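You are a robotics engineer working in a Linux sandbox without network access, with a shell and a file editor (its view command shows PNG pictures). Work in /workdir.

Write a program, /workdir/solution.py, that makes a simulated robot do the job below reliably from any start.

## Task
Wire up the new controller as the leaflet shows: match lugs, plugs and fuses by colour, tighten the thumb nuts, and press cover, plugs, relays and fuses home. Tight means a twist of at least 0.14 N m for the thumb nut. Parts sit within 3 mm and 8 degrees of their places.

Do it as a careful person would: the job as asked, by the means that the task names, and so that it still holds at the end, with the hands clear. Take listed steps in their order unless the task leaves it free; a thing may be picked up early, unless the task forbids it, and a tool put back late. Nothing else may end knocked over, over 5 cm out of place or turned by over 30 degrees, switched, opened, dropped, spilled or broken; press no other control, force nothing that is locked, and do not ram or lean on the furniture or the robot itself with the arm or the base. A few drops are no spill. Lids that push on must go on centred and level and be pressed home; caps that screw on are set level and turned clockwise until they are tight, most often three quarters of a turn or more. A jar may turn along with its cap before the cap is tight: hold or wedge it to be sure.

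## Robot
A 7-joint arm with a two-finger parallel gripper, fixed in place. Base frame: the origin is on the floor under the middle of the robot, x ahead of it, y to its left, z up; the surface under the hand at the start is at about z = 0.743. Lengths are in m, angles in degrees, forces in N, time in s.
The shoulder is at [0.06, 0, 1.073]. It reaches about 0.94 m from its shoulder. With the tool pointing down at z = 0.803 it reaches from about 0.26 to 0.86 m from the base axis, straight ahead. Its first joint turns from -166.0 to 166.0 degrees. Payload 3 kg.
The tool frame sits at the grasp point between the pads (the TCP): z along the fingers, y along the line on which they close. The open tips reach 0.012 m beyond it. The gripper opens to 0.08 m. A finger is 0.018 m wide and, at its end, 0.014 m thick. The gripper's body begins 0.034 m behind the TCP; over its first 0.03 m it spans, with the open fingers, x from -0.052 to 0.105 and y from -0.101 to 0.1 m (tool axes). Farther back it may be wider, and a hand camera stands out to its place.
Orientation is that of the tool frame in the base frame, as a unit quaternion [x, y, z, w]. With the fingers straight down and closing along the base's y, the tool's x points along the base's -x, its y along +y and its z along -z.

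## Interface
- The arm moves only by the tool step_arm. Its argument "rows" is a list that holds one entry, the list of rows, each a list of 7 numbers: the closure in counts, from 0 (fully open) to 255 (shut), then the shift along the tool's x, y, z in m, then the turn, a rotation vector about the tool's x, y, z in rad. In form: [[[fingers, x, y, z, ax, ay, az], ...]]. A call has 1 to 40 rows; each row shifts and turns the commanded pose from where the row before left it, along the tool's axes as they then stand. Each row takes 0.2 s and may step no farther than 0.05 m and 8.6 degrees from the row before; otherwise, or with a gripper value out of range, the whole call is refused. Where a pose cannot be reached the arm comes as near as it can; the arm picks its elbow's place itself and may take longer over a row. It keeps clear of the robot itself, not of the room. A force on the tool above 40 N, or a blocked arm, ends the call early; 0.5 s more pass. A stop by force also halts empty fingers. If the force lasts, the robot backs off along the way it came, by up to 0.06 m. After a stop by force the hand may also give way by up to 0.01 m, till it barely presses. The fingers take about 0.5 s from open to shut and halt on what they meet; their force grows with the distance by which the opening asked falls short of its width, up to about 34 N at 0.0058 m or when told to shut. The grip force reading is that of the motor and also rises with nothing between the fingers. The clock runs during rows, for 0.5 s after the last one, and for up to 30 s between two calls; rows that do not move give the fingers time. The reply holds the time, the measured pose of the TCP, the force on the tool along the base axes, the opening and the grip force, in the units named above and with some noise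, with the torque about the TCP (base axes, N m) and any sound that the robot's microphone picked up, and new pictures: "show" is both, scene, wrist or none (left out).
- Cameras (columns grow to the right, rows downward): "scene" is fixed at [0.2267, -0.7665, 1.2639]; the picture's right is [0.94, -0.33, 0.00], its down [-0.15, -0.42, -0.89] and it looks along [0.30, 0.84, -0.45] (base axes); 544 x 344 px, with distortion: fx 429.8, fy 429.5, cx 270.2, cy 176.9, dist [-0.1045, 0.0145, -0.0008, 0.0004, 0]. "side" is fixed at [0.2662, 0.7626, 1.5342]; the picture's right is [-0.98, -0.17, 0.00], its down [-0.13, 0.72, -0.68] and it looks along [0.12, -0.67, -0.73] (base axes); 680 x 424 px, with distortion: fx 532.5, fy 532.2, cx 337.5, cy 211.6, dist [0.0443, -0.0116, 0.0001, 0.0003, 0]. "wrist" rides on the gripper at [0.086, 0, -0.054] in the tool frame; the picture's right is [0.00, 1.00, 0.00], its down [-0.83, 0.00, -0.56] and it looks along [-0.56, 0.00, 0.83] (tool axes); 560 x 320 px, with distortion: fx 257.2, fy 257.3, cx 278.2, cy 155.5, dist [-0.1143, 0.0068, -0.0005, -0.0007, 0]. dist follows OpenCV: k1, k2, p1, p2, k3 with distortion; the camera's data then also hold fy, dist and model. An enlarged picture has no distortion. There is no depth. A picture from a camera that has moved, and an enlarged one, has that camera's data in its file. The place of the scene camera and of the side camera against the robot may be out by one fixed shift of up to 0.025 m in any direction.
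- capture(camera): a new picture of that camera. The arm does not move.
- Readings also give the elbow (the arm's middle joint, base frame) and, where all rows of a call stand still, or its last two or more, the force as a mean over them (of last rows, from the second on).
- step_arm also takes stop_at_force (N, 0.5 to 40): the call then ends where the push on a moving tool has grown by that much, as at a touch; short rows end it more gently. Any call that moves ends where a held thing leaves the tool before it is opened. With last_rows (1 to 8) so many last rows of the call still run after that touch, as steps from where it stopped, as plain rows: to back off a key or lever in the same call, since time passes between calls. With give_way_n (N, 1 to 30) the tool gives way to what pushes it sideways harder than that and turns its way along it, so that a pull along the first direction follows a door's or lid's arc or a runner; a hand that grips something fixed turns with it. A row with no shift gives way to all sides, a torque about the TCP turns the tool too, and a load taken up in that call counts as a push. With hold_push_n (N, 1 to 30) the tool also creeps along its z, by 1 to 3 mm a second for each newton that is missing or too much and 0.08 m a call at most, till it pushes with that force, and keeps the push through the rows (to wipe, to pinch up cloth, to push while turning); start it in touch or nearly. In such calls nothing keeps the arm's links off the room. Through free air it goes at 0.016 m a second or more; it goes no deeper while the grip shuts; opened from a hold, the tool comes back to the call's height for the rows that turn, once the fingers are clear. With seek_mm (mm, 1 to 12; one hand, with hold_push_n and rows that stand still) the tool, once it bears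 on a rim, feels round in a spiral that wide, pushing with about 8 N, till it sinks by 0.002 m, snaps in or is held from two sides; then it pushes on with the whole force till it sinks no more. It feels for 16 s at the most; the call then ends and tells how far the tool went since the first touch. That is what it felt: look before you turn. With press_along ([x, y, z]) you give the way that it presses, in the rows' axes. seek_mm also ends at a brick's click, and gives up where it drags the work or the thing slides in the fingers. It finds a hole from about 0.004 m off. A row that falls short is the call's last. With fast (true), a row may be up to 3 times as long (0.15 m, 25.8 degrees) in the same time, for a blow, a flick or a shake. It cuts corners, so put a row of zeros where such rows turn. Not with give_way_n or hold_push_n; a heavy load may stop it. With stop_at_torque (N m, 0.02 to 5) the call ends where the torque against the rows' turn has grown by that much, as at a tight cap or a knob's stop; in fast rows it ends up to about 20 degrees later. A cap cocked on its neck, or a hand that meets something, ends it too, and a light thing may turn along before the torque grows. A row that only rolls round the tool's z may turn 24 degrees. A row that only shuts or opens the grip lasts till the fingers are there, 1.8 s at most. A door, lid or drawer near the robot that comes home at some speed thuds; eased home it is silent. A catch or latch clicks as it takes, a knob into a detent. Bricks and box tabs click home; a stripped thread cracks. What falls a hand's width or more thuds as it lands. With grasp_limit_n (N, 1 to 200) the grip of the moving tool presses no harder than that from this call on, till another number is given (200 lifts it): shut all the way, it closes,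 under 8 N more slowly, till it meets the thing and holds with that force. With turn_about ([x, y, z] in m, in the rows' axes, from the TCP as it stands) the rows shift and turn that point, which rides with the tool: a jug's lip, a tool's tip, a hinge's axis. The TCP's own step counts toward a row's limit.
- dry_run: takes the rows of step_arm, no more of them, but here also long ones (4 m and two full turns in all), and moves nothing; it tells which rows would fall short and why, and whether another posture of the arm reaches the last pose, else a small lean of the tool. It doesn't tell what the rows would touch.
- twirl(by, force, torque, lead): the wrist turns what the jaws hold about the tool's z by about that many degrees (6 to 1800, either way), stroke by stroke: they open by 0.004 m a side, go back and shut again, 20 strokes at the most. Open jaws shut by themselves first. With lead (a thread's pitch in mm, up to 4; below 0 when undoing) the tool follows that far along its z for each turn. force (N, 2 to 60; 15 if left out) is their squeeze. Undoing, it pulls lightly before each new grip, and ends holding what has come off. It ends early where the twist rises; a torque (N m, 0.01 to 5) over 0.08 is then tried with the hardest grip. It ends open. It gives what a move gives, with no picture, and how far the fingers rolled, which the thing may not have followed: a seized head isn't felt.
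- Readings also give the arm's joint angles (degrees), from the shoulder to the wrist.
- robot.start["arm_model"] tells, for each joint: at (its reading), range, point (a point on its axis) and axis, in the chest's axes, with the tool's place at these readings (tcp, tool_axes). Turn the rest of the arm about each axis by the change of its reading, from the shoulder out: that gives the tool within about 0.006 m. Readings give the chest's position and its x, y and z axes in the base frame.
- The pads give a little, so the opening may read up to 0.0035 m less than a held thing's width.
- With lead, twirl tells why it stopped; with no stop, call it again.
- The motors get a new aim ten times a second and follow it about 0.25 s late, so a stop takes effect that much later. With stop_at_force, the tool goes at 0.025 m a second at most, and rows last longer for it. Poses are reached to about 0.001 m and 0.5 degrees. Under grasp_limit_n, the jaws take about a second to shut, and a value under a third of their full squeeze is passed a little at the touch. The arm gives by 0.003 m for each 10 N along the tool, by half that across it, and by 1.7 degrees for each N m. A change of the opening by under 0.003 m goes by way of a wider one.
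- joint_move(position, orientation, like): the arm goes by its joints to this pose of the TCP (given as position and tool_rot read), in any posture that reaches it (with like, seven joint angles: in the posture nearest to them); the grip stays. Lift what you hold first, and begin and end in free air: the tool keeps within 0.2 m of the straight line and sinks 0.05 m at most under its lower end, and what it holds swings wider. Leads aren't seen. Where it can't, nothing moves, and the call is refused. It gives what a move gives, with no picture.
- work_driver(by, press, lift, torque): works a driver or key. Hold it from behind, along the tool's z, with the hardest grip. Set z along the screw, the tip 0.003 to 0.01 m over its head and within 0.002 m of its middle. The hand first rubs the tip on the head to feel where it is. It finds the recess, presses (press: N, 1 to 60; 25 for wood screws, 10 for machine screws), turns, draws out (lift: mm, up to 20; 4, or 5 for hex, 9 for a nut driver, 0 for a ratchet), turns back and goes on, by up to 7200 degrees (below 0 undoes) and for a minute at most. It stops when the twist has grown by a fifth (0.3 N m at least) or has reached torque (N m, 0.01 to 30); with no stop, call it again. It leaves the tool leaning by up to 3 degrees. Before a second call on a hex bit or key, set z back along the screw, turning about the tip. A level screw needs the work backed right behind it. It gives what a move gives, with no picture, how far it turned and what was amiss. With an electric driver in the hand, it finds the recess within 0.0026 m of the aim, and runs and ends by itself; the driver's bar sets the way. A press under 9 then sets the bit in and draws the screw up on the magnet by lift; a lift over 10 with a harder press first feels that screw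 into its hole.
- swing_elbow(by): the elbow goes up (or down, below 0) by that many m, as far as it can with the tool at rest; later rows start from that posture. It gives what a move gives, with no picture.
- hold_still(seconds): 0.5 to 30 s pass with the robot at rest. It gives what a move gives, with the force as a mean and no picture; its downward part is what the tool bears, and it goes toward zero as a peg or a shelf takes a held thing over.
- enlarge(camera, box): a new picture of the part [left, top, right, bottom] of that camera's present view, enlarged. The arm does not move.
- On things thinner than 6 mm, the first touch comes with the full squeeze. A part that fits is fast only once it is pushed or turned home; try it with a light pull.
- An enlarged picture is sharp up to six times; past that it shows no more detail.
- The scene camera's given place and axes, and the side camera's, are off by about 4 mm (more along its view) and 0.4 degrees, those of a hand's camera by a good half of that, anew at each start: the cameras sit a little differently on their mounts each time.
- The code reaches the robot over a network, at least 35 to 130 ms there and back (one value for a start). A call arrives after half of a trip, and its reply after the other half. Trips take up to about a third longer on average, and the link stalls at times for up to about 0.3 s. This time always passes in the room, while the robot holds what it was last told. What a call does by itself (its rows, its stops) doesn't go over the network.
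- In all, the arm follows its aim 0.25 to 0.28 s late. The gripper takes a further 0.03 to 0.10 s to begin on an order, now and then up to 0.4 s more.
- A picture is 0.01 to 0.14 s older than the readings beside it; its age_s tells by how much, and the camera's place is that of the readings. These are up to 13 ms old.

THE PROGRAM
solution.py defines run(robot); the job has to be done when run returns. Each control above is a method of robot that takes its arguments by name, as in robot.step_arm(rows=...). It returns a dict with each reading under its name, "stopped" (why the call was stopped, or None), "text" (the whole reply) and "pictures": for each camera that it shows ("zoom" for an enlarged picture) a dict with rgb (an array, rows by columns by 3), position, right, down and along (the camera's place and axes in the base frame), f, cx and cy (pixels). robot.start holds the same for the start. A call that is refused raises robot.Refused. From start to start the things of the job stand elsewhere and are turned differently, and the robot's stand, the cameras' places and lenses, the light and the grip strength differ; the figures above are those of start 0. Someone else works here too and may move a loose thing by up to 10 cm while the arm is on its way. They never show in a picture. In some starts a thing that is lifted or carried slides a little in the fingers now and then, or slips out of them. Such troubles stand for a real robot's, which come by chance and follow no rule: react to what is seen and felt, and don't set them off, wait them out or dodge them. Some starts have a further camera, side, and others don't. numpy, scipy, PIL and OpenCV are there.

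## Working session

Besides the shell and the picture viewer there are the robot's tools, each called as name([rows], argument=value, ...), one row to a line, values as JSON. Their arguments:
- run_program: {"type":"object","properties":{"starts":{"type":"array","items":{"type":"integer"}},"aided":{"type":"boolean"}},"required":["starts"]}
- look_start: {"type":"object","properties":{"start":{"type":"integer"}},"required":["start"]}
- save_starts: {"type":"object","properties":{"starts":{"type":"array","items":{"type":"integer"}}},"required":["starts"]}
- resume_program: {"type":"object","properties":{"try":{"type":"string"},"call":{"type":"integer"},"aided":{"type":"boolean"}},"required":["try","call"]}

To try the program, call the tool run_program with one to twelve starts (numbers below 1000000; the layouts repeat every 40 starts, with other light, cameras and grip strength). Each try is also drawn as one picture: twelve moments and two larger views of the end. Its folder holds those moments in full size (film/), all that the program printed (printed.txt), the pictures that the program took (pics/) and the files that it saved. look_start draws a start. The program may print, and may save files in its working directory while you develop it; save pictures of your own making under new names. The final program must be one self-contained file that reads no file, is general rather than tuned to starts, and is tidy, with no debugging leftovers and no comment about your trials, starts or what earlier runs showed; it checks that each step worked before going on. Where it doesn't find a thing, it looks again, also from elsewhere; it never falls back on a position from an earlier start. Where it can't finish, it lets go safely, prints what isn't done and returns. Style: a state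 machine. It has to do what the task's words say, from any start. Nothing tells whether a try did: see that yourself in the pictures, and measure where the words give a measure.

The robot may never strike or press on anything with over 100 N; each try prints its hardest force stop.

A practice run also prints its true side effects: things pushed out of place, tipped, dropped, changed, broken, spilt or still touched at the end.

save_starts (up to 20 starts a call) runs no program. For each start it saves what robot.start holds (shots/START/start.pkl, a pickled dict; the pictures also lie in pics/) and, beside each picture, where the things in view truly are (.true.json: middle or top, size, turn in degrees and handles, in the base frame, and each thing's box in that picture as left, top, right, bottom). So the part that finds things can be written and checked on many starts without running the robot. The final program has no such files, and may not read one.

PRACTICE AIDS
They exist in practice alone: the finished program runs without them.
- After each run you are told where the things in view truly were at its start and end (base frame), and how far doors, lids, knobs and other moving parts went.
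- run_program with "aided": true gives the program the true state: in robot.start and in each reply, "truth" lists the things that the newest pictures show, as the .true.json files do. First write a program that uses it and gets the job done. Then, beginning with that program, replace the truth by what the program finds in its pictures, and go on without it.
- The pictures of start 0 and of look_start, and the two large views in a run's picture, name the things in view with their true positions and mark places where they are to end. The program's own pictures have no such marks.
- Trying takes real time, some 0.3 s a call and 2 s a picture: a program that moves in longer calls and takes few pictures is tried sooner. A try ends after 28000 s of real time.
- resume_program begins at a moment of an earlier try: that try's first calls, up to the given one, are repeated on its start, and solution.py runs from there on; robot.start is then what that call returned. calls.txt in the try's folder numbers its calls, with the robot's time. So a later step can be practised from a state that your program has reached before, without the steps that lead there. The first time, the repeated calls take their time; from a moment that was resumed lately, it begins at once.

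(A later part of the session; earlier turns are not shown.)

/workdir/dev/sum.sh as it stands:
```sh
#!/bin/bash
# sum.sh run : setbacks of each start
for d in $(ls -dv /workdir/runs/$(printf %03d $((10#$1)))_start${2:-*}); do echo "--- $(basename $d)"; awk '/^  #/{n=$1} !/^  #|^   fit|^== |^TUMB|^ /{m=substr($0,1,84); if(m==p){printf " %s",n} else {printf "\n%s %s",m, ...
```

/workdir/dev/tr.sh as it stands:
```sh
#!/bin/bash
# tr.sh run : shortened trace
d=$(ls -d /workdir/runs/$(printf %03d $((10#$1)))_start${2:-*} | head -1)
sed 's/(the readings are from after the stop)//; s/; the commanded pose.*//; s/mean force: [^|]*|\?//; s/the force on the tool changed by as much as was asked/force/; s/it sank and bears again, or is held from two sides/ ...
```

```bash
cd /workdir; cat src/60_job.py | head -c 29500
```

```text
# --------------------------------------------------------------------------- the job

BENCH_TILES = [(x, y) for x in (-30, 130, 280) for y in (-260, -30, 200, 430)]
# Parts that could bounce off the bench if they fell are carried over its middle.
WAY_ROUND_BLOCK = [(110, 200), (110, -130)]


class Job:
    """The state machine. Each state is a method that does one step and gives the next state."""

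    MOST_SETBACKS = 10
    MOST_MOVES = 5

    def __init__(self, robot):
        self.arm = Arm(robot)
        self.terrain = Terrain()
        self.board_guesses = rough_board_poses(self.arm)
        lugs = [Lug(colour) for colour in STUDS]
        nuts = [Nut(lug, lugs[::-1] if lug is lugs[0] else [lug]) for lug in lugs]
        self.pressed_in = ([Cover()] + [Plug(colour) for colour in PLUG_SOCKETS]
                           + [Relay(n) for n in range(len(RELAY_SOCKETS))] + [Fuse(colour) for colour in FUSE_HOLDERS])
        self.parts = lugs + nuts + self.pressed_in
        self.part = self.pose = self.wide = self.grip = self.goal = self.held = self.failed_state = None
        self.candidates, self.views, self.awkward_spots = iter(()), [], []
        self.aside, self.tries_in_hand = False, 0

    # ---- states

    def find_board(self):
        for rough, share in self.board_guesses:
            if share > 0.6 and locate_board(self.arm, rough):
                return self.next_part
        print("The board is nowhere to be seen.")
        return self.finish

    def next_part(self):
        """Takes the first part in the leaflet's order that is not in its seat, or may have been knocked loose."""
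        for part in self.pressed_in:
            if part.done and any(part.shape.depth(apply(inverse(part.seat), [spot])) < 55 for spot in self.arm.pops):
                part.done, part.is_fast, part.was_put_in = False, False, True
        self.arm.pops.clear()
        part = next((part for part in self.parts if not part.done), None)
        if part is None:
            return self.final_check
        if part.setbacks > self.MOST_SETBACKS:
            return self.finish
        self.turn_to(part)
        return self.check if part.was_put_in else self.review

    def review(self):
        """Makes sure that the parts which this one covers, or may have pulled along in a setback, are still in place."""
        part = self.part
        if not self.all_home(part.relies_on or [other for other in self.parts if part.setbacks and other.comes_before(part)][-1:]):
            return self.next_part
        self.turn_to(part)
        return self.search

    def search(self):
        """Looks closely at each thing that may be the part, until one is. What lies on top of it is moved first."""
        part = self.part
        for rough, self.wide in self.candidates:
            self.pose, self.views = part.identify(self.arm, self.terrain, rough, self.wide)
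            if self.pose is not None:
                rough, part.last_seen = self.pose, self.pose[:3, 3]
                self.terrain.survey([self.wide, *self.views], part.shape, self.pose)
            if any(part.is_pinned_by(other, rough, self.wide) for other in self.loose_parts()):
                print(f"{part.name}: it would tangle with the wire on top of it, so it stays")
                part.times_in_the_way += 1
                return self.next_part
            for other in self.movable_parts()[::-1]:
                if part.lies_under(other, rough, self.wide, self.terrain):
                    return self.set_aside(other)
            if self.pose is not None:
                return self.plan
        raise Setback("it is nowhere to be seen")

    def plan(self):
        """Chooses a grip and a goal. A kinked wire is first drawn out straight."""
        part, planner = self.part, Planner(self.arm, self.terrain, self.part)
        if part.misses >= 2 + part.tumbles:
            return self.drag
        route = (part.is_kinked and planner.best_route(self.pose, True)) or planner.best_route(self.pose, self.aside)
        if route and (route.goal.is_seat or part.times_moved < self.MOST_MOVES + part.setbacks):
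            _, self.grip, self.goal = route
            return self.approach
        self.awkward_spots.append(self.pose[:3, 3])
        neighbour = None if self.aside else self.neighbour()
        return self.drag if neighbour is None else self.set_aside(neighbour)

    def drag(self):
        """Where no grip has room: rakes the part towards open ground, or presses the fingertips on it and draws it there."""
        arm, part, planner = self.arm, self.part, Planner(self.arm, self.terrain, self.part)
        way, part.misses = planner.way_out(self.pose), 0
        stroke, hand = planner.rake(self.pose, way), planner.touch_point(self.pose, way)
        if stroke:
            part.tried_hands.append(stroke[0])
            arm.travel(lifted(stroke[0], 20), opening=1)
            arm.settle(lifted(stroke[0], 14))
            arm.touch(stroke[0], 5)
            arm.touch(shift((stroke[1] - stroke[0])[:3, 3]) @ arm.aim, 12)
        elif hand is not None:
            arm.travel(lifted(hand, 12), opening=1)
            arm.touch(lifted(hand, -6), 4)
            arm.follow(shift(planner.DRAG * way) @ arm.aim, step=3, hold_push_n=7)
        part.last_seen = self.pose[:3, 3] + planner.RAKE * way
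        raise Setback("there was no room to grip it")

    def approach(self):
        """Brings the open fingers over the part and looks at it once more."""
        arm, part = self.arm, self.part
        arm.unwind(self.pose[:3, 3])
        arm.travel(lifted(self.grip.hand, 50), opening=self.grip.opening)
        view = arm.look(part.middle(self.pose), part.field)
        if view.sees(apply(self.pose, part.blob.points)).mean() < 0.5:
            return self.pick_up
        pose, quality = fit(part.shape, self.pose, [view], (1.5, 1.5, 1, 2, 2, 3), FAR_REACHES)
        if quality < 0.45:
            raise Setback("it is no longer where it was seen")
        self.views.append(view)
        pose, _ = fit(part.shape, pose, self.views, part.slack, (1.4, 0.9, 0.6, 0.45))
        (distance, angle), moved, self.pose = gap(pose, self.pose), (pose - self.pose)[:3, 3], pose
        if (distance > 3 or angle > 6) and len(self.views) < 5:
            return self.plan
        self.grip = self.grip._replace(hand=shift(moved) @ self.grip.hand)
        return self.pick_up

    def pick_up(self):
        arm, part, grip = self.arm, self.part, self.grip
        part.tried_hands.append(grip.hand)
        part.misses += not part.is_engaged(self.pose)
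        if not any(self.reach_down(grip.hand @ shift(0, nudge, 0)) for nudge in (0, 1.6, -1.6)):
            self.awkward_spots.append(self.pose[:3, 3])
            raise Setback("the fingers meet something beside it")
        arm.grasp()
        self.held, self.tries_in_hand = inverse(arm.pose) @ grip.hand @ grip.held, 0
        self.held[1, 3] = grip.held[1, 3]
        self.check_width()
        if self.goal.is_seat and part.is_engaged(self.pose):
            self.held = min((self.held @ twin for twin in part.symmetries), key=lambda held: gap(arm.pose @ held, part.seat)[1])
            return self.put_in
        if part.tumbles and part.misses > 1 and all(gap(nest, self.pose)[0] > 6 for nest in part.nests):
            self.work_loose()
        way = part.way_from_under(self.loose_parts(), self.pose, self.wide, self.terrain)
        if way is not None:
            arm.touch(shift(28 * way + 2 * Z) @ arm.aim, 5, step=5)
        arm.move(lifted(arm.aim, 10), lifted(arm.aim, np.clip(part.carrying_height - arm.aim[2, 3], 15, 30)), step=12)
        self.check_width()
        part.misses = 0
        return self.carry

    def carry(self):
        arm, part, goal = self.arm, self.part, self.goal
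        over = lifted(part.entry(goal.pose), 8 + part.way_in[0]) if goal.is_seat else lifted(goal.pose, 22)
        height = max(part.carrying_height, 75 * self.aside)
        if part.tumbles and arm.pose[1, 3] > 0 > over[1, 3] + 100:
            for x, y in WAY_ROUND_BLOCK:
                arm.travel(placed(arm.aim, (x, min(y, arm.pose[1, 3]), height)), height=height, step=20)
        arm.travel(self.hand_for(over), height=height, step=20, **part.caution)
        self.check_width()
        self.held = part.pose_in_hand(arm, self.held)
        if goal.is_seat and not self.has_room(goal.pose @ inverse(self.held)):
            print(f"{part.name}: it has slid in the fingers")
            part.setbacks += 1
            return self.put_back
        return self.put_in if goal.is_seat else self.set_down

    def put_back(self):
        self.goal = Goal(0.0, self.part.refuge(self.terrain, self.grip.hand @ self.grip.held), None, False)
        return self.carry

    def put_in(self):
        self.part.was_put_in, self.part.is_fast = True, False
        self.part.last_seen = self.part.lost_at = self.part.seat[:3, 3]
        self.part.install(self.arm, self.held)
        self.held = None
        self.arm.pops.clear()
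        return self.check

    def set_down(self):
        self.part.ease(self.arm, self.held)
        hand = self.hand_for(self.goal.pose)
        self.arm.settle(lifted(hand, 14))
        self.arm.touch(lifted(hand, -1), 4)
        self.held, self.part.last_seen = None, self.goal.pose[:3, 3]
        self.part.times_moved += 1
        self.part.was_put_in = self.part.is_near_seat(self.part.last_seen)
        self.arm.let_go(8)
        return self.next_part

    def check(self):
        """Looks whether the part sits in its seat. If it is only near that, it is taken again from there."""
        part = self.part
        part.was_put_in = False
        if self.looks_home():
            part.done = True
            return self.next_part
        if self.pose is None:
            raise Setback("it is not seen at its seat")
        print(f"{part.name}: it is not home yet")
        part.setbacks += 1
        part.last_seen, part.was_put_in = self.pose[:3, 3], part.is_engaged(self.pose)
        self.terrain.survey(self.views, part.shape, self.pose)
        return self.plan if part.setbacks <= self.MOST_SETBACKS else self.finish

    def recover(self):
        """After a setback: tries the seat once more, then puts the part back, then lets go of it where it is."""
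        arm, part = self.arm, self.part
        if part is None:
            return self.find_board
        part.setbacks += 1
        part.done &= part.setbacks <= self.MOST_SETBACKS
        if self.failed_state == self.recover:
            return self.next_part
        if self.held is not None:
            self.tries_in_hand += 1
            if self.holds_part() and self.failed_state == self.put_in:
                arm.move(shift(part.way_in) @ arm.pose, step=5)
                return self.put_back if self.tries_in_hand > 1 else self.carry
            if self.holds_part() and isinstance(part, Wired):
                arm.move(shift(30 * unit((OUTLET - arm.pose[:3, 3]) * (1, 1, 0))) @ arm.pose, step=10)
            part.last_seen = part.lost_at = arm.pose[:3, 3]
            self.held = None
        part.was_put_in |= self.failed_state != self.check and part.is_near_seat(part.last_seen)
        self.let_go_safely()
        arm.unwind(arm.pose[:3, 3])
        return self.next_part

    def final_check(self):
        return self.finish if self.all_home(self.pressed_in[::-1]) else self.next_part

    def finish(self):
        with contextlib.suppress(Setback, self.arm.robot.Refused):
            if self.part:
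                self.let_go_safely()
                self.arm.travel(hand_pose((80, 0, 220), 0))
        left = [part.name for part in self.parts if not part.done]
        print("Not done: " + ", ".join(left) + "." if left else "The controller is wired up.")
        return None

    # ---- helpers

    def turn_to(self, part, aside=False):
        """Makes this the part that the states work on. `aside`: it is only to be moved out of the way."""
        self.part, self.aside, self.candidates = part, aside, self.look_around(part)
        installed = [other for other in self.parts if other.done and other is not part]
        self.terrain.furnish(installed, part.lost_at)
        self.arm.scenery = [(BOARD, np.eye(4)), (TRAY, np.eye(4))] + [(p.shape, p.seat) for p in installed if not isinstance(p, Lug)]

    def set_aside(self, other):
        print(f"{self.part.name}: the {other.name} is in the way")
        other.times_in_the_way += 1
        self.turn_to(other, aside=True)
        return self.search

    def loose_parts(self):
        return [other for other in self.parts if other is not self.part and not other.done]

    def movable_parts(self):
        return [other for other in self.loose_parts() if other.stances and other.times_in_the_way < 2 + min(other.setbacks, 3)]

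    def neighbour(self):
        """Another loose part that lies close enough to this one to hinder the fingers, or None."""
        for other in self.movable_parts():
            for pose, score in sightings(other, self.wide, self.terrain):
                apart = self.part.shape.depth(apply(inverse(self.pose), [other.middle(pose)]))[0]
                if score > 0.5 and 3 < apart < 35 and other.identify(self.arm, self.terrain, pose, self.wide)[0] is not None:
                    other.last_seen = pose[:3, 3]
                    return other
        return None

    def look_around(self, part):
        """Rough poses of things that may be the part, each with its view: first where it is likeliest, then everywhere."""
        def appeal(sighting):
            spot, score = sighting[0][:3, 3], sighting[1]
            if self.aside and part.last_seen is not None:
                return score - norm(spot - part.last_seen) / 200
            return score - 0.2 * sum(norm((spot - awkward)[:2]) < 12 for awkward in self.awkward_spots[-2:])

        likely = part.likely_spots()
        for spots, yaw, lean in ((likely, 0, part.survey_lean), (likely, 70, 10), (BENCH_TILES, 0, part.survey_lean)):
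            for spot in spots:
                point = np.array([*spot, 5.0])
                try:
                    self.arm.unwind(point)
                    self.arm.travel(self.arm.outlook(point, yaw, lean, 320))
                except Setback:
                    if self.arm.reply["stopped"]:
                        raise
                    continue
                view = self.arm.look(point, 420, exact=False)
                least = 0.33 if part.setbacks and spots is likely else 0.42
                found = [sighting for sighting in sightings(part, view, self.terrain)[:4] if sighting[1] > least]
                for pose, _ in sorted(found, key=appeal, reverse=True):
                    yield pose, view

    def looks_home(self):
        """Whether the part is seen in its seat, from one side or from another."""
        sights = []
        for yaw in self.part.check_yaws:
            pose, view = self.part.look_at_seat(self.arm, yaw)
            if pose is not None and self.part.is_home(pose):
                return True
            sights.append((pose, view))
        self.pose = next((pose for pose, _ in sights if pose is not None), None)
        self.wide, self.views = view, [view for _, view in sights]
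        return False

    def all_home(self, parts):
        """Looks at installed parts again. One that has left its seat is to be done anew."""
        for part in parts:
            self.turn_to(part)
            if not self.looks_home():
                part.done, part.was_put_in = False, True
                part.setbacks += 1
                return False
        return True

    def reach_down(self, hand):
        """Lowers the open fingers around the part. Tells whether they got there."""
        arm = self.arm
        clear = self.part.depth_below_top(self.grip) + 4
        if arm.pose[2, 3] < hand[2, 3] + clear:
            arm.move(at_least(arm.aim, hand[2, 3] + clear), step=8)
        arm.settle(lifted(hand, clear), step=12)
        if not arm.touch(hand, 7):
            return arm.is_at(hand)
        short = arm.pose[2, 3] - hand[2, 3]
        arm.move(lifted(arm.aim, 0.6))
        return short < 3 and arm.is_at(hand)

    def work_loose(self):
        """Rocks a part that may be wedged from side to side, while drawing it towards open ground."""
        arm, way = self.arm, Planner(self.arm, self.terrain, self.part).way_out(self.pose)
        begin, pivot = arm.pose, shift(arm.pose[:3, 3] - 60 * way)
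        for count, rock in enumerate((7, -7, 9, -9, 0), 1):
            rocked = pivot @ turn(Z, rock) @ inverse(pivot) @ begin
            arm.follow(shift(count * (1.5 * way + 0.7 * Z)) @ rocked, step=2, sweep=4, stop_at_force=36)

    def holds_part(self):
        doubt = 0 if self.goal.is_seat else self.grip.doubt
        least = max(2, self.grip.width - 3.6 - doubt * self.part.tumbles)
        return self.arm.opening == 0 and least < self.arm.width < self.grip.width + 1.6 + doubt

    def has_room(self, hand):
        return self.terrain.intrusion(self.terrain.fixed, hand[None], self.arm.width + 2)[0] < 3 and self.arm.margin(hand) > 0

    def hand_for(self, pose):
        """The hand's pose that brings the held part to this pose or, if there is no room for that, at least to its place."""
        exact, planned = pose @ inverse(self.held), pose @ inverse(self.grip.held)
        return exact if self.has_room(exact) else shift((pose - planned @ self.held)[:3, 3]) @ planned

    def check_width(self):
        if not self.holds_part():
            raise Setback("the fingers do not hold it as planned")

    def let_go_safely(self):
        """Lowers whatever is between the fingers until it bears on something, opens them and draws back."""
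        arm = self.arm
        if arm.opening == 0 and arm.width > 2:
            room = -self.terrain.intrusion(self.terrain.ground, arm.pose[None], arm.width)[0]
            arm.touch(lifted(arm.pose, 1 - room), 4, step=5)
        arm.let_go(8 if arm.opening < 20 else 0)
        arm.move(at_least(arm.aim, 62), step=10)
        arm.stay(4, opening=60)


def run(robot):
    job = Job(robot)
    state = job.find_board
    while state:
        try:
            state = state()
        except (Setback, robot.Refused) as trouble:
            print(f"{job.part.name if job.part else 'board'}: {trouble}")
            job.failed_state, state = state, job.recover
```

```bash
cd /workdir; cat src/45_plan.py | head -c 29500
```

```text
# --------------------------------------------------------------------------- choosing a grip

# hand: the hand's pose; held: where the part will sit in the hand; doubt: by how much more its width may be off.
Grip = collections.namedtuple("Grip", "cost hand held width doubt opening final")
# turned: by how much the hand should turn on the way so that a wire uncoils, or None.
Goal = collections.namedtuple("Goal", "cost pose turned is_seat")
Route = collections.namedtuple("Route", "cost grip goal")


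def lean_of(hands):
    return np.degrees(np.arccos(np.clip(-hands[..., 2, 2], -1, 1)))


class Hold:
    """The grips on one portion of a part that close along one axis: at some angles about it, with the pads at some points.

    A hold that is not final serves only to bring the part to a place where it is easier to take.
    """

    def __init__(self, portion, axis, angles, pads, cost=0.0, final=True, width=None):
        self.points = grid(*[np.linspace(*span(extent), 9) for extent in portion])
        extent = np.ptp(self.points, axis=0)
        self.width = width or float(extent @ np.abs(axis))
        self.area = extent.prod() / (extent @ np.abs(axis))
        ways = [apply(turn(axis, angle), Y if axis[2] else -Z) for angle in angles]
        self.hands = np.array([frame(pad, np.cross(axis, way), way) @ shift(0, 0, -3) for way in ways for pad in pads])
        self.cost, self.final = cost, final


def both_ways(portion, axis, *details, **options):
    return [Hold(portion, side * axis, *details, **options) for side in (-1, 1)]


class Planner:
    """Finds a grip that is clear of everything and within reach, where the part lies and where it is to go."""

    LEAST_PAD_AREA = 28.0
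    DETOUR = 8.0
    DRAG, RAKE = 32.0, 20.0

    def __init__(self, arm, terrain, part):
        self.arm, self.terrain, self.part = arm, terrain, part
        self.near, self.wide = terrain.relief(1), terrain.relief(3)
        self.known = {}

    def best_route(self, pose, aside):
        """Straight to the part's seat if that goes well; else, or if it is only in the way, to a stopover.

        Where room is short the fingers may close askew and, as a last resort, feel their way down among loose things.
        """
        routes, stopovers = [], None
        level, sloping = [(None, 0)], [(roll, 0) for roll in (0, -14, 14)]
        skewed = list(itertools.product((None, -14, 14), (-45, -30, -15, 15, 30, 45)))
        for slants, bold in ((level, False), (sloping, False), (skewed, False), (sloping + skewed, True)):
            if bold:
                if routes or not self.part.setbacks:
                    break
                self.near = cv2.dilate(self.terrain.fixed, disc(3))
            grips = self.grips(pose, slants)
            if not aside:
                routes += self.to_seat(grips, self.part.coil)
            if grips and not any(route.cost < 4 + self.DETOUR for route in routes):
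                stopovers = stopovers or self.part.stopovers(self, pose, aside)
                routes += self.route(grips, stopovers, 53)
            if any(route.cost < 12 + self.DETOUR for route in routes):
                break
        return min(routes, key=lambda route: route.cost, default=None)

    def to_seat(self, grips, turned=None):
        return self.route([grip for grip in grips if grip.final], [Goal(0.0, self.part.seat, turned, True)], self.part.most_lean)

    def strain(self, hand):
        """A cost that grows as the hand's pose brings a joint near its limit; infinite if it is out of reach."""
        key = tuple(np.rint(hand[:3] * (20, 20, 20, 0.1)).ravel())
            margin = min(self.arm.margin(hand), self.arm.margin(lifted(hand, 50)) + 2)
            self.known[key] = max(0.0, 20 - margin) / 8 if margin > 3 else np.inf

    def grips(self, pose, slants=((None, 0),)):
        """All ways to take the part at this pose. A slant is the closing line's slope (None: about level) and its skew."""
        return [grip for twin, hold, slant in itertools.product(self.part.symmetries, self.part.holds, slants)
                for grip in self.grips_of_hold(pose @ twin, hold, *slant)]

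    def grips_of_hold(self, pose, hold, roll, skew):
        across = (pose @ hold.hands[0])[:3, 1]
        slope = 90 - angle_between(across, Z)
        askew = slope - (np.clip(slope, -self.part.most_roll, self.part.most_roll) if roll is None else roll)
        aligned = placed(turn(Z, skew) @ turn(unit(np.cross(across, Z)), -askew) @ pose, pose[:3, 3])
        hands = aligned @ hold.hands
        hands = hands[lean_of(hands) < 53]
        if abs(askew) > 36 or not len(hands):
            return []
        body = apply(pose, hold.points)
        spanned, off_centre = np.full(len(hands), max(hold.width, np.ptp(body @ hands[0, :3, 1]))), np.zeros(len(hands))
        if skew:
            local = (np.vstack([body[::4], apply(pose, self.part.shape.points[::3])]) - hands[:, None, :3, 3]) @ hands[:, :3, :3]
            between = (np.abs(local[..., 0]) < 10.3) & (local[..., 2] < 13)
            left, right = (np.max(side * local[..., 1], axis=1, where=between, initial=0) for side in (-1, 1))
            spanned, off_centre = left + right, (right - left) / 2
        hands[:, :3, 3] += off_centre[:, None] * hands[:, :3, 1]
        hands[:, 2, 3] += np.maximum(0, self.terrain.intrusion(self.near, hands, spanned + 3) + 0.9)
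        crowding = np.clip(self.terrain.intrusion(self.wide, hands, spanned + 9), 0, 10)
        slack = 4 + sum(2.5 * (self.terrain.intrusion(self.near, hands, spanned + more) < 0) for more in (8, 12))
        local = (body - hands[:, None, :3, 3]) @ hands[:, :3, :3]
        area = hold.area * (ramp(np.abs(local[..., 0]), 10.3, 7.3) * ramp(np.abs(local[..., 2] - 3), 10.2, 8.2)).mean(axis=1)
        cost = hold.cost + 250 / (area + 1) + 0.3 * crowding + 0.15 * abs(askew) + 0.1 * abs(skew) + 0.03 * lean_of(hands)
        cost += self.part.pinch_cost(hands) + 4 * self.part.times_tried(hands)
        final = hold.final and not skew and (abs(askew) < 26 or self.part.tumbles)
        return [Grip(cost[i], hands[i], shift(0, off_centre[i], 0) @ inverse(hands[i]) @ aligned, hold.width,
                     0.3 * np.hypot(askew, skew), spanned[i] + slack[i], final)
                for i in np.flatnonzero(area > self.LEAST_PAD_AREA)]

    def route(self, grips, goals, most_lean):
        """The best pair of grip and goal, as a list of one route or none."""
        options = []
        holds = np.array([inverse(grip.held) for grip in grips]).reshape(-1, 4, 4)
        openings = np.array([grip.width + 4 for grip in grips])
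        for goal in goals:
            hands = goal.pose @ holds
            index = np.flatnonzero((lean_of(hands) < most_lean) & (np.abs(hands[:, 2, 1]) < self.part.most_slope))
            index = index[self.terrain.intrusion(self.terrain.fixed, hands[index], openings[index]) < (-0.5 if goal.is_seat else 2.5)]
            crowding = np.clip(self.terrain.intrusion(self.wide, hands[index], openings[index]) + 2, 0, 12)
            for i, cost in zip(index, goal.cost + 0.3 * crowding + 2 * lean_of(hands[index]) / most_lean):
                if goal.turned is not None:
                    cost += 14 * (abs(self.arm.attitude(hands[i])[1] - self.arm.attitude(grips[i].hand)[1] - goal.turned) > 150)
                options.append(Route(grips[i].cost + cost, grips[i], goal))
        best = Route(np.inf, None, None)
        for cost, grip, goal in sorted(options, key=lambda route: route.cost):
            if cost >= best.cost:
                break
            cost += self.strain(grip.hand) + self.strain(goal.pose @ inverse(grip.held))
            if cost < best.cost:
                best = Route(cost, grip, goal)
        return [best] if best.grip else []

    def way_out(self, pose):
        """The level direction in which the part is most easily drawn towards open ground."""
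        terrain, room = self.terrain, self.terrain.room(6)

        def hindrance(way):
            swept = apply(pose, self.part.shape.points[::4]) + np.linspace(4 * way, self.DRAG * way, 8)[:, None]
            blocked = terrain.read(terrain.fixed, swept) > swept[..., 2] + 1.5
            return 1000 * blocked.mean() - min(40, terrain.read(room, swept[-1].mean(axis=0))) + CHANCE.uniform(0, 5)

        return min(circle(1, 0, 16), key=hindrance)

    def rake(self, pose, way):
        """The hand's first and last pose for pushing the part about that way with an edge of the shut fingertips, or None."""
        corners = apply(pose, self.part.blob.corners)
        top = np.r_[corners[:, :2].mean(axis=0), corners[:, 2].max()]
        for depth, lean, angle in itertools.product((8, 6, 4), (0, 25, 45), sorted(range(-60, 61, 5), key=abs)):
            ahead = apply(turn(Z, angle), way)
            behind = ((top - corners) @ ahead).max() + 1.5 + depth * np.tan(np.radians(lean))
            hand = hand_pose(top - behind * ahead - depth * Z, heading(ahead), lean) @ shift(8.8, 0, -12.2)
            stroke = np.linspace(hand, shift(self.RAKE * ahead) @ hand, 5)
            blocked = max(*self.terrain.intrusion(self.near, stroke[:1], 1), *self.terrain.intrusion(self.terrain.fixed, stroke, 1))
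            if blocked < -0.5 and not self.part.times_tried(hand) and self.strain(hand) < 1.5:
                return hand, stroke[-1]
        return None

    def touch_point(self, pose, way):
        """The hand's pose with the shut fingertips on top of the part, from which they can draw it that way, or None."""
        corners = apply(pose, self.part.blob.corners)
        top = np.r_[corners[:, :2].mean(axis=0), corners[:, 2].max()]
        offsets = sorted(grid(range(-9, 10, 3), range(-9, 10, 3), [12.2]), key=lambda offset: norm(offset + 3 * way))
        hands = np.array([hand_pose(top + offset, yaw) for offset in offsets for yaw in range(0, 360, 15)])
        relief = cv2.dilate(self.terrain.fixed, disc(7))
        for by in np.linspace(0, self.DRAG, 5):
            hands = hands[self.terrain.intrusion(relief, shift(by * way) @ hands, 1) < -0.5]
        return next((hand for hand in hands if self.strain(hand) < 1.5), None)
```

```bash
cd /workdir; cat src/50_kinds.py | tail -n 140; cat src/30_arm.py
```

```text
    def hand(self, yaw):
        """Where the hand turns the nut, with the fingertips above the towers."""
        return hand_pose((*self.seat[:2, 3], 45.2 if abs(self.seat[1, 3]) > 80 else 43.8), yaw)

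    def install(self, arm, held):
        """Screws the nut down, and straightens the lug under it."""
        if not self.is_engaged(arm.pose @ held):
            self.start_thread(arm, held)
        self.run_down(arm)
        for _ in range(4):
            self.tighten(arm)
            turned = self.lug.turned(arm)
            if turned is None:
                raise Setback("the lug is not seen lying flat under it")
            if abs(turned) < 4.5:
                self.is_fast = True
                return
            self.lug.straighten(arm, turned)
            arm.travel(lifted(self.hand(0), 12), height=58, opening=self.CLEAR)
        raise Setback("the lug under it stays askew")

    def start_thread(self, arm, held):
        """Sets the nut on the stud and turns it until it holds against a light pull."""
        def spun(hand, by):
            return [self.seat @ turn(Z, angle) @ inverse(self.seat) @ hand for angle in np.linspace(0, by, 2 + int(abs(by) / 8))[1:]]

        hand = self.entry(self.seat) @ inverse(held)
        for attempt in range(3):
            arm.roll_to(-175)
            hand = spun(hand, wrap(arm.attitude(arm.pose)[1] - arm.attitude(hand)[1]))[-1]
            arm.move(lifted(hand, 4), step=8)
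            arm.settle(hand)
            arm.touch(lifted(hand, -7), 6)
            if attempt or (arm.pose @ held)[2, 3] > STUD_TOP - 0.5:
                arm.seek(-Z, 5)
            arm.follow(*spun(arm.aim, arm.roll - 95), hold_push_n=4)
            if arm.touch(lifted(arm.pose, 5), 9, step=1):
                return arm.move(lifted(arm.aim, -1))
            arm.move(at_least(arm.aim, hand[2, 3] + 6), step=5)
        raise Setback("its thread does not catch")

    def run_down(self, arm):
        """Spins the nut in long, light strokes until it is snug."""
        arm.stay(opening=self.CLEAR)
        arm.settle(self.hand(arm.attitude(arm.pose)[1]))
        for _ in range(12):
            if arm.roll_to(-185):
                arm.settle(self.hand(arm.attitude(arm.pose)[1]))
            arm.stay(opening=self.LIGHT_HOLD)
            if arm.width < self.LIGHT_HOLD + 0.6:
                raise Setback("the fingers do not find it on the stud")
            snug = arm.roll_to(100, stop_at_torque=self.SNUG)
            arm.stay(opening=self.CLEAR)
            if snug:
                return

    def tighten(self, arm):
        """Turns slowly with the hardest grip until the twist is passed twice running, by as much as the grip allows."""
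        for excess in (0.08, 0.06, 0.04, 0.03, 0.02, 0.02):
            arm.roll_to(-60)
            arm.settle(self.hand(arm.attitude(arm.pose)[1]))
            arm.stay(opening=self.LIGHT_HOLD)
            arm.stay(opening=0)
            tight = all("torque" in str(arm.follow(arm.aim @ turn(Z, by), sweep=3, stop_at_torque=self.TIGHT + excess))
                        for by in (115, 40))
            arm.stay(opening=self.CLEAR)
            if tight:
                return arm.move(lifted(arm.aim, 20), step=10)
        raise Setback("it does not get tight")


class Cover(Part):
    shape, blob, thickness = COVER, Shape([box(242, 44, (-3, 0))], spacing=8), 44.0
    rests = [shift(0, 0, 24)]
    symmetries = [np.eye(4), turn(Z, 180)]
    haunts = [(210, 360)]
    holds = [Hold(((x - 9, x + 9), 44, (-17, -5)), Y, (-20, -10, 0, 10, 20), [(x, 0, -3)], cost=abs(x) / 10)
             for x in range(-40, 41, 5)]
    most_lean = 22.0
    slack = (4, 4, 1, 1, 1, 3)
    field = 330.0
    carrying_height = 84.0
    way_in = (0, 0, 12)
    side_play = np.linspace(-15, 15, 61)
    check_yaws = (0, 12)

    def __init__(self):
        super().__init__("cover", "yellow", shift(0, 0, 45.6) @ turn(Z, 90))

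    def identify(self, arm, terrain, rough, wide):
        """Only its ends tell how high it lies and where along its length, so it is looked at from its side."""
        (pose, quality), views = self.lying_pose(wide, rough), []
        yaw = min(heading(pose[:3, 1]), heading(-pose[:3, 1]), key=lambda yaw: abs(wrap(yaw - arm.bearing(pose[:3, 3]))))
        lengthwise = np.array([shift(by * X) for by in np.arange(-70, 70, 0.5)])
        for lean in (5, 40):
            if quality < 0.25 or colour_share(self, wide, pose) < 0.35:
                return None, views
            arm.travel(arm.outlook(pose[:3, 3], yaw, lean, 250))
            view = arm.look(pose[:3, 3], 400)
            views.append(view)
            ray = unit(view.eye - pose[:3, 3])
            pose, _ = fit(COVER, likeliest(COVER, slides(view, 20) @ pose, view), [view], self.slack, FAR_REACHES)
            guesses = [likeliest(COVER, shift(by * ray) @ pose @ lengthwise, view) for by in range(-30, 31, 5)]
            pose, quality = best_fit(fit(COVER, guess, views, LOOSE_SLACK, FAR_REACHES) for guess in guesses)
        return pose if quality > self.LEAST_QUALITY else None, views


class Relay(Part):
    shape, faces, blob, thickness = RELAY, RELAY_FACES, Shape([box(29, 29, 28.5)], spacing=6), 29.0
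    tumbles = is_keyed = True
    rests = [shift(0, 0, z) for z in (14.5, 25, 30)]
    nests = [shift(nest) @ shift(0, 0, 14.5) for nest in RELAY_NESTS]
    stances = [np.eye(4)] + [turn(axis, angle) for axis in (X, Y) for angle in (-90, 90)]
    tumbled_lookalikes = [turn(v, 1) for v in Rotation.create_group("O").as_rotvec(degrees=True)]
    haunts = [(0, 290)]
    holds = [hold for axis in (X, Y) for hold in both_ways((30.4, 28.2, 28), axis, range(0, 360, 5), [(0, 0, 2)])]
    most_roll, most_lean = 8.0, 53.0
    carrying_height = 85.0

    def __init__(self, number):
        super().__init__(f"relay {number + 1}", "black", shift(RELAY_SOCKETS[number]) @ shift(0, 0, 14.8))


class Fuse(Part):
    shape, faces, blob, thickness = FUSE, FUSE_FACES, Shape([box(29, 8, 22)], spacing=4), 13.0
    tumbles = True
    rests = [shift(0, 0, 27), shift(0, 0, 4.5) @ turn(X, 90), shift(0, 0, 14) @ turn(X, 45), shift(0, 0, 14) @ turn(Y, 90)]
    nests = [shift(nest) @ shift(0, 0, 12) for nest in FUSE_NESTS]
    stances = [turn(X, 90), turn(Y, 90), turn(X, 180)]
    symmetries = [np.eye(4), turn(Z, 180)]
    tumbled_lookalikes = [np.eye(4), turn(X, 180)]
    haunts = [(0, 190)]
    holds = [*both_ways((29, 8, 22), X, range(0, 360, 5), [(0, 0, 1), (0, 0, 6)]),
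             *both_ways((29, 8.4, 22), Y, range(0, 360, 10), [(0, 0, 5)]),
             *both_ways((24, 2.5, (-23, 11)), Z, range(0, 360, 15), [(0, 0, -6)], cost=2, final=False)]
    most_roll, most_lean = 8.0, 53.0
    carrying_height = 85.0

    def __init__(self, colour):
        super().__init__(f"{colour} fuse", colour, shift(FUSE_HOLDERS[colour]) @ shift(0, 0, 11.5) @ turn(Z, 90))
# --------------------------------------------------------------------------- the arm

class Setback(Exception):
    """A step did not work out; the state machine decides what follows."""


def hand_pose(position, yaw, lean=0.0):
    """Fingers down, the camera on the side opposite to the heading `yaw`; a lean lifts the camera."""
    return shift(position) @ turn(Z, yaw) @ turn(Y, lean) @ DOWN


def lifted(pose, by):
    return shift(0, 0, by) @ pose


def at_least(pose, height):
    return lifted(pose, max(0.0, height - pose[2, 3]))


def trespass(pose):
    """How far the hand, at a pose in the base frame, reaches into the room that the robot keeps around itself."""
    points = apply(pose, BODY_POINTS)
    return float(np.minimum(185 - points[:, 0], 190 - np.abs(points[:, 1])).max())


class Linkage:
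    """The arm's joints, to tell beforehand how comfortably a pose is reached."""

    def __init__(self, start):
        model = start["arm_model"]
        axes, tool = np.array(start["chest axes"]), np.array(model["tool_axes"])
        chest = frame(1000 * np.array(start["chest position"]), axes[0], axes[2])
        self.points = apply(chest, 1000 * np.array(model["point"]))
        self.axes = unit(np.array(model["axis"]) @ chest[:3, :3].T)
        self.tool = chest @ frame(1000 * np.array(model["tcp"]), tool[0], tool[2])
        self.rest, self.limits = np.array(model["at"]), np.array(model["range"], float)
        self.limits[3, 1] += 20  # Close to its base, the arm swings its elbow out instead of folding further.

    def forward(self, joints):
        turns = Rotation.from_rotvec(self.axes * np.radians(joints - self.rest)[:, None]).as_matrix()
        rotation, offset, points, axes = np.eye(3), np.zeros(3), [], []
        for point, axis, step in zip(self.points, self.axes, turns):
            points.append(rotation @ point + offset)
            axes.append(rotation @ axis)
            rotation = rotation @ step
            offset = points[-1] - rotation @ point
        tip = rotation @ self.tool[:3, 3] + offset
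        return tip, rotation @ self.tool[:3, :3], np.hstack([np.cross(axes, tip - points) / 300, axes]).T

    def margin(self, pose, roll):
        """Degrees left to the nearest joint limit at this pose in the base frame; below 0 if out of reach."""
        joints = np.array([heading(pose[:3, 3]), 25.0, 0.0, 115.0, 0.0, 45.0, -roll])
        for _ in range(25):
            tip, rotation, slope = self.forward(joints)
            room = np.minimum(joints - self.limits[:, 0], self.limits[:, 1] - joints)
            error = np.r_[(pose[:3, 3] - tip) / 300, Rotation.from_matrix(pose[:3, :3] @ rotation.T).as_rotvec()]
            if norm(error) < 0.002:
                return float(min(*room, joints[3] - 24, 80 - abs(joints[4]), 60 - abs(joints[2]), 5 - trespass(pose) / 2))
            freedom = np.array([1, 1, 0.3, 1, 1, np.clip(room[5] / 30, 0.1, 1), 1])
            slope = slope * freedom
            step = np.degrees(freedom * (slope.T @ np.linalg.solve(slope @ slope.T + 1e-3 * np.eye(6), error)))
            joints += step * min(1.0, 20 / np.abs(step).max())
        return -90.0


class Arm:
    """Moves the hand and takes its pictures, in the board frame."""

    TRAVEL_HEIGHT = 95.0
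    ROW_UNITS = np.repeat([0.001, np.pi / 180], 3)

    def __init__(self, robot):
        self.robot = robot
        self.mount = Mount()
        self.linkage = Linkage(robot.start)
        self.reply = robot.start
        self.opening = 80.0
        self.scenery, self.pops, self.has_snapped = [], [], False
        self.base_aim = self.base_pose
        self.lens = robot.start["pictures"]["wrist"]
        self.camera_offsets = [self.camera_offset(View(self.lens, self.mount))]

    # ---- readings

    @property
    def base_pose(self):
        pose = shift(1000 * np.array(self.reply["position"]))
        pose[:3, :3] = Rotation.from_quat(self.reply["tool_rot"]).as_matrix()
        return pose

    @property
    def pose(self):
        return self.mount.to_work @ self.base_pose

    @property
    def aim(self):
        return self.mount.to_work @ self.base_aim

    @property
    def width(self):
        return 1000 * self.reply["width"]

    @property
    def force(self):
        return self.mount.to_work[:3, :3] @ self.reply.get("mean force", self.reply["wrist_force"])

    @property
    def roll(self):
        """The last joint's angle; it grows as the hand turns clockwise."""
        return self.reply["joint angles"][6]

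    def bearing(self, point):
        """The heading from the robot to the point."""
        return heading(np.asarray(point)[:2] - self.mount.to_work[:2, 3])

    def attitude(self, pose):
        """The pose's lean, as a rotation vector, and its yaw, counted the way that the wrist can go."""
        lean = unit(np.cross(-Z, pose[:3, 2])) * angle_between(-Z, pose[:3, 2])
        middle = self.bearing(pose[:3, 3]) - self.linkage.limits[6].mean()
        return lean, middle + wrap(heading(-(turn(lean, -1) @ pose)[:3, 0]) - middle)

    def margin(self, pose):
        roll = self.attitude(pose)[1] - self.bearing(pose[:3, 3])
        return self.linkage.margin(inverse(self.mount.to_work) @ pose, roll)

    def cramp(self, pose):
        """By how much the hand at this pose is too close to the robot to turn freely."""
        pose = inverse(self.mount.to_work) @ pose
        return max(0.0, 1.3 * trespass(pose), 350 - norm(apply(pose, -210 * Z) - self.linkage.points[1]))

    def clear_of_robot(self, pose):
        return shift(self.cramp(pose) * apply(turn(Z, self.bearing(pose[:3, 3])), X)) @ pose

    # ---- moves

    def take_reply(self, reply, aim=None):
        """Notes the readings and the sounds. Tells whether the call ran to its end."""
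        self.reply = reply
        is_whole = not (reply["stopped"] or any(name.startswith("out of reach") for name in reply))
        self.base_aim = inverse(self.mount.to_work) @ aim if is_whole and aim is not None else self.base_pose
        for sound in re.findall("snap|pop", str(reply.get("heard"))):
            self.has_snapped = sound == "snap"
            self.pops += [self.pose[:3, 3]] * (sound == "pop")
        return is_whole

    def follow(self, *poses, step=48.0, sweep=8.4, opening=None, **options):
        """Goes through the poses in straight lines. Gives the reason if the robot stopped early."""
        if opening is not None:
            self.opening = float(np.clip(opening, 0, 80))
        closure = round(255 * (1 - self.opening / 80))
        path, rows = [self.aim], []
        for begin, end in zip((self.aim, *poses), poses):
            distance, angle = gap(begin, end)
            count = int(np.ceil(max(distance / step, angle / sweep, 1)))
            for i in range(count):
                change = untwist(inverse(path[-1]) @ blend(begin, end, (i + 1) / count))
                row = np.round(change * self.ROW_UNITS, 4)
                rows.append([closure, *row.tolist()])
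                path.append(path[-1] @ twist(row / self.ROW_UNITS))
        drifts = "hold_push_n" in options or "give_way_n" in options
        for first in range(0, len(rows), 40):
            part = rows[first:first + 40]
            if not self.take_reply(self.robot.step_arm(rows=[part], **options), None if drifts else path[first + len(part)]):
                break
        return self.reply["stopped"]

    def move(self, *poses, **options):
        stopped = self.follow(*poses, **options)
        if stopped:
            raise Setback(stopped)

    def stay(self, rows=1, **options):
        return self.follow(*[self.aim] * rows, **options)

    def touch(self, target, force, step=2.5):
        """Goes slowly towards the target. Tells whether it met something on the way."""
        return bool(self.follow(target, step=step, stop_at_force=force))

    def grasp(self):
        """Shuts the fingers softly, so that they meet the thing without a jolt, and then ever harder."""
        for limit in (7, 16, 200):
            self.stay(opening=0, grasp_limit_n=limit)

    def let_go(self, slack, way_out=Z):
        """Opens the fingers and lifts them. Where they have no room to open, they shut lightly and slide along the way out."""
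        width = self.width
        for _ in range(4):
            self.stay(opening=width + slack)
            if self.opening - self.width < 1.2:
                break
            self.stay(opening=0, grasp_limit_n=2)
            self.touch(shift(3 * way_out) @ self.aim, 15)
        self.move(lifted(self.aim, 30), step=10)

    def travel(self, target, height=TRAVEL_HEIGHT, **options):
        """Goes up, across and down to the target. The wrist turns well away from the robot, the way that its range allows."""
        begin, end = at_least(self.aim, height), at_least(target, height)
        (lean0, yaw0), (lean1, yaw1) = self.attitude(begin), self.attitude(end)
        yaw0 += 360 * round((self.bearing(begin[:3, 3]) - self.roll - yaw0) / 360)
        count = int(np.ceil(max(gap(begin, end)[0] / (0.98 * options.get("step", 48.0)), 1,
                                np.hypot(yaw1 - yaw0, norm(lean1 - lean0)) / (0.9 * options.get("sweep", 8.4)))))
        way = [placed(turn(lean0 + s * (lean1 - lean0), 1) @ hand_pose(0 * Z, yaw0 + s * (yaw1 - yaw0)),
                      begin[:3, 3] + s * (end[:3, 3] - begin[:3, 3])) for s in np.linspace(0, 1, count + 1)]
        way = [self.aim, begin, *map(self.clear_of_robot, way * (count > 2)), end, target]
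        self.move(*[pose for last, pose in zip(way, way[1:]) if max(gap(last, pose)) > 1], target, **options)
        if not self.is_at(target):
            self.base_aim = self.base_pose
            self.move(target, target)
        if not self.is_at(target):
            self.base_aim = self.base_pose
            raise Setback("the arm fell short of its goal")

    def is_at(self, target):
        distance, angle = gap(self.pose, target)
        return distance < 5 and angle < 2.5

    def unwind(self, point):
        """Turns the shoulder back, high over the bench, if it has twisted into a posture with less room."""
        joints = np.array([heading(apply(inverse(self.mount.to_work), point)), 0.0, 0.0, 135.0, 0.0, 45.0, 0.0])
        tip, rotation, _ = self.linkage.forward(joints)
        for _ in range(2):
            if abs(self.reply["joint angles"][2]) < 50:
                return
            self.travel(lifted(self.mount.to_work @ frame(tip, rotation[:, 0], rotation[:, 2]), -30))
            with contextlib.suppress(self.robot.Refused):
                self.take_reply(self.robot.joint_move(position=(tip / 1000).tolist(), like=joints.tolist(),
                                                      orientation=Rotation.from_matrix(rotation).as_quat().tolist()))

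    def settle(self, target, step=8):
        """Goes to the target, then takes out most of what is left between it and the measured pose."""
        self.move(target, step=step)
        for _ in range(2):
            distance, angle = gap(self.pose, target)
            if distance < 0.9 and angle < 0.8:
                return
            self.base_aim = blend(self.base_aim, self.base_pose, 0.9 if distance > 2 else 0.6)
            self.move(target)

    def press(self, direction, force, **options):
        self.stay(8, hold_push_n=force, press_along=np.round(direction @ self.aim[:3, :3], 4).tolist(), **options)

    def seek(self, direction, force):
        """Presses along the direction, feeling round for the way in."""
        self.press(direction, force, seek_mm=3)

    def is_held_back(self, direction):
        """Eases off and pulls very lightly along the direction. Tells whether what the fingers hold resists."""
        begin, push, way = self.pose, self.force @ direction, 0.0
        for _ in range(14):
            self.follow(*[shift((0.4 + 0.14 * max(push, 0)) * direction) @ self.aim] * 4)
            push, way = self.force @ direction, (self.pose - begin)[:3, 3] @ direction
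            if push < -2.5 or way > 1.5:
                break
        self.base_aim = self.base_pose
        return push < -2.5 and way < 1.5

    def roll_to(self, roll, **options):
        """Turns the hand quickly about its own axis. Gives the reason if the robot stopped early."""
        by = roll - self.roll
        steps = np.linspace(0, by, int(abs(by) / 23.5) + 2)[1:]
        return self.follow(*[self.aim @ turn(Z, angle) for angle in steps], sweep=23.9, **options)

    # ---- pictures

    def camera_offset(self, view):
        """How far the hand's place by the picture's data lies from its place by the last reading."""
        return (view.given @ inverse(CAMERA) - self.base_pose)[:3, 3]

    def viewpoint(self, point, yaw, lean, distance):
        """The hand's pose from which the camera sees the point, clear of the fingers."""
        pose = hand_pose(0 * Z, yaw, lean)
        return placed(pose, point - apply(pose @ CAMERA, distance * unit([0, -0.15, 1])))

    def outlook(self, point, yaw, lean, distance):
        """The viewpoint within reach, and clear of the leaflet's stand, that is most like the one asked for."""
        turned = wrap(self.bearing(point) - yaw)
        for less, share in sorted(itertools.product((0, 13, 26, 40, 55, -15, -30), (0, 0.3, 0.6, 1)),
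                                  key=lambda change: abs(change[0]) + 45 * change[1]):
            pose = self.viewpoint(point, yaw + share * turned, lean - less, distance)
            has_room = LEAFLET.depth(pose[:3, 3] + circle(110, 35, 8)).min() > 0 and self.cramp(pose) < 40
            if has_room and self.margin(at_least(pose, self.TRAVEL_HEIGHT)) > 3:
                return pose
        raise Setback("no view of the place is within reach")

    def look(self, point, field, exact=True):
        """An enlarged picture, about `field` wide at the point. An exact one is taken with the arm at rest."""
        local = apply(inverse(self.pose @ CAMERA), point)
        flat = local[:2] / max(local[2], 1.0)
        k1 = 0.0 if self.lens.get("dist") is None else self.lens["dist"][0]
        middle = self.lens["f"] * flat * (1 + k1 * min(flat @ flat, 1.5)) + (self.lens["cx"], self.lens["cy"])
        size = np.array(self.lens["rgb"].shape[1::-1])
        half = size / 2 * np.clip(self.lens["f"] * field / norm(local) / size[0], 1 / 6, 1)
        middle = np.clip(middle, half, size - half)
        cut = np.rint(np.r_[middle - half, middle + half]).astype(int).tolist()
        restless = False
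        for _ in range(3):
            if exact and restless:
                self.stay()
            picture = self.robot.enlarge(camera="wrist", box=cut)["pictures"]["zoom"]
            view = View(picture, self.mount, hand_shapes(self.pose, self.width) + self.scenery)
            offset = self.camera_offset(view)
            usual = np.median(self.camera_offsets, axis=0)
            self.camera_offsets.append(offset)
            restless = norm(offset - usual) > 0.6
            if not (exact and restless):
                break
        view.given[:3, 3] -= usual if restless else (usual + offset) / 2
        view.hand = self.pose
        return view
```

```bash
cd /workdir/dev; ./sum.sh 043 264 | cut -c1-220 | head -70; cat resume.py; cat tt.sh; cat ex/lugs.py 2>/dev/null || cat ../ex/lugs.py
```

```text
--- 043_start264
green lug: the red lug is in the way #57
red lug: there was no room to grip it #237 #280 #326 #373
red lug: it is nowhere to be seen #564 #734
SKIPPED red lug #738
green fuse: the fingers do not hold it as planned #1251
OUT OF TIME #1311
Not done: orange fuse. #1316
"""resume.py rundir call|'part name' : writes ex/_resume.py for that moment; prints the call"""
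from lib import *
import base64
d=sys.argv[1]; d=rundir(d) if d.isdigit() else '/workdir/runs/'+d
L=readlog(d)
if sys.argv[2].isdigit():
    n=int(sys.argv[2]); st=dict([e for e in L if e['kind']=='state' and e['n']<=n][-1],n=n); k=len([e for e in L if e['n']<=n]); L.insert(k,st)
else: k=[i for i,e in enumerate(L) if e['kind']=='state' and e['state']=='search' and sys.argv[2] in e['part']][0]
mv=[e for e in L[:k] if e['kind']=='move'][-1]; mo=[e for e in L if 'mount' in e][-1]['mount']
R=dict(L[k],start=L[0]['start'],shape=L[0]['shape'],mount=mo,opening=mv['opening'],aim=mo['to_work']@inverse(mv['mount']['to_work'])@mv['aim'])
if len(sys.argv)>3: R['state']=sys.argv[3]
open('/workdir/ex/_resume.py','w').write(f"import base64\nRESUME=pickle.loads(base64.b64decode({base64.b64encode(pickle.dumps(R))!r}))\n")
print('call',L[k]['n'],R['state'],R['part'])
#!/bin/bash
# tt.sh run start from to [grep -v pattern]
./tr.sh $1 $2 | awk -v a=$3 -v b=$4 '/^ #/{n=substr($1,2)+0} n>=a && n<=b' | grep -Ev "${5:-^$}" | cut -c1-${W:-170}
_js=Job.__init__
def _j1(self,robot):
    _js(self,robot)
    self.parts=[p for p in self.parts if isinstance(p,Lug)]
    self.pressed_in=list(self.parts)
Job.__init__=_j1
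_fin=Job.finish
def finish(self):
    self.arm.travel(self.arm.outlook(np.array([110,20,5.]),0,-3,320)); self.arm.look(np.array([110,20,5.]),420,exact=False)
    return _fin(self)
Job.finish=finish
TIME_LIMIT=900
```

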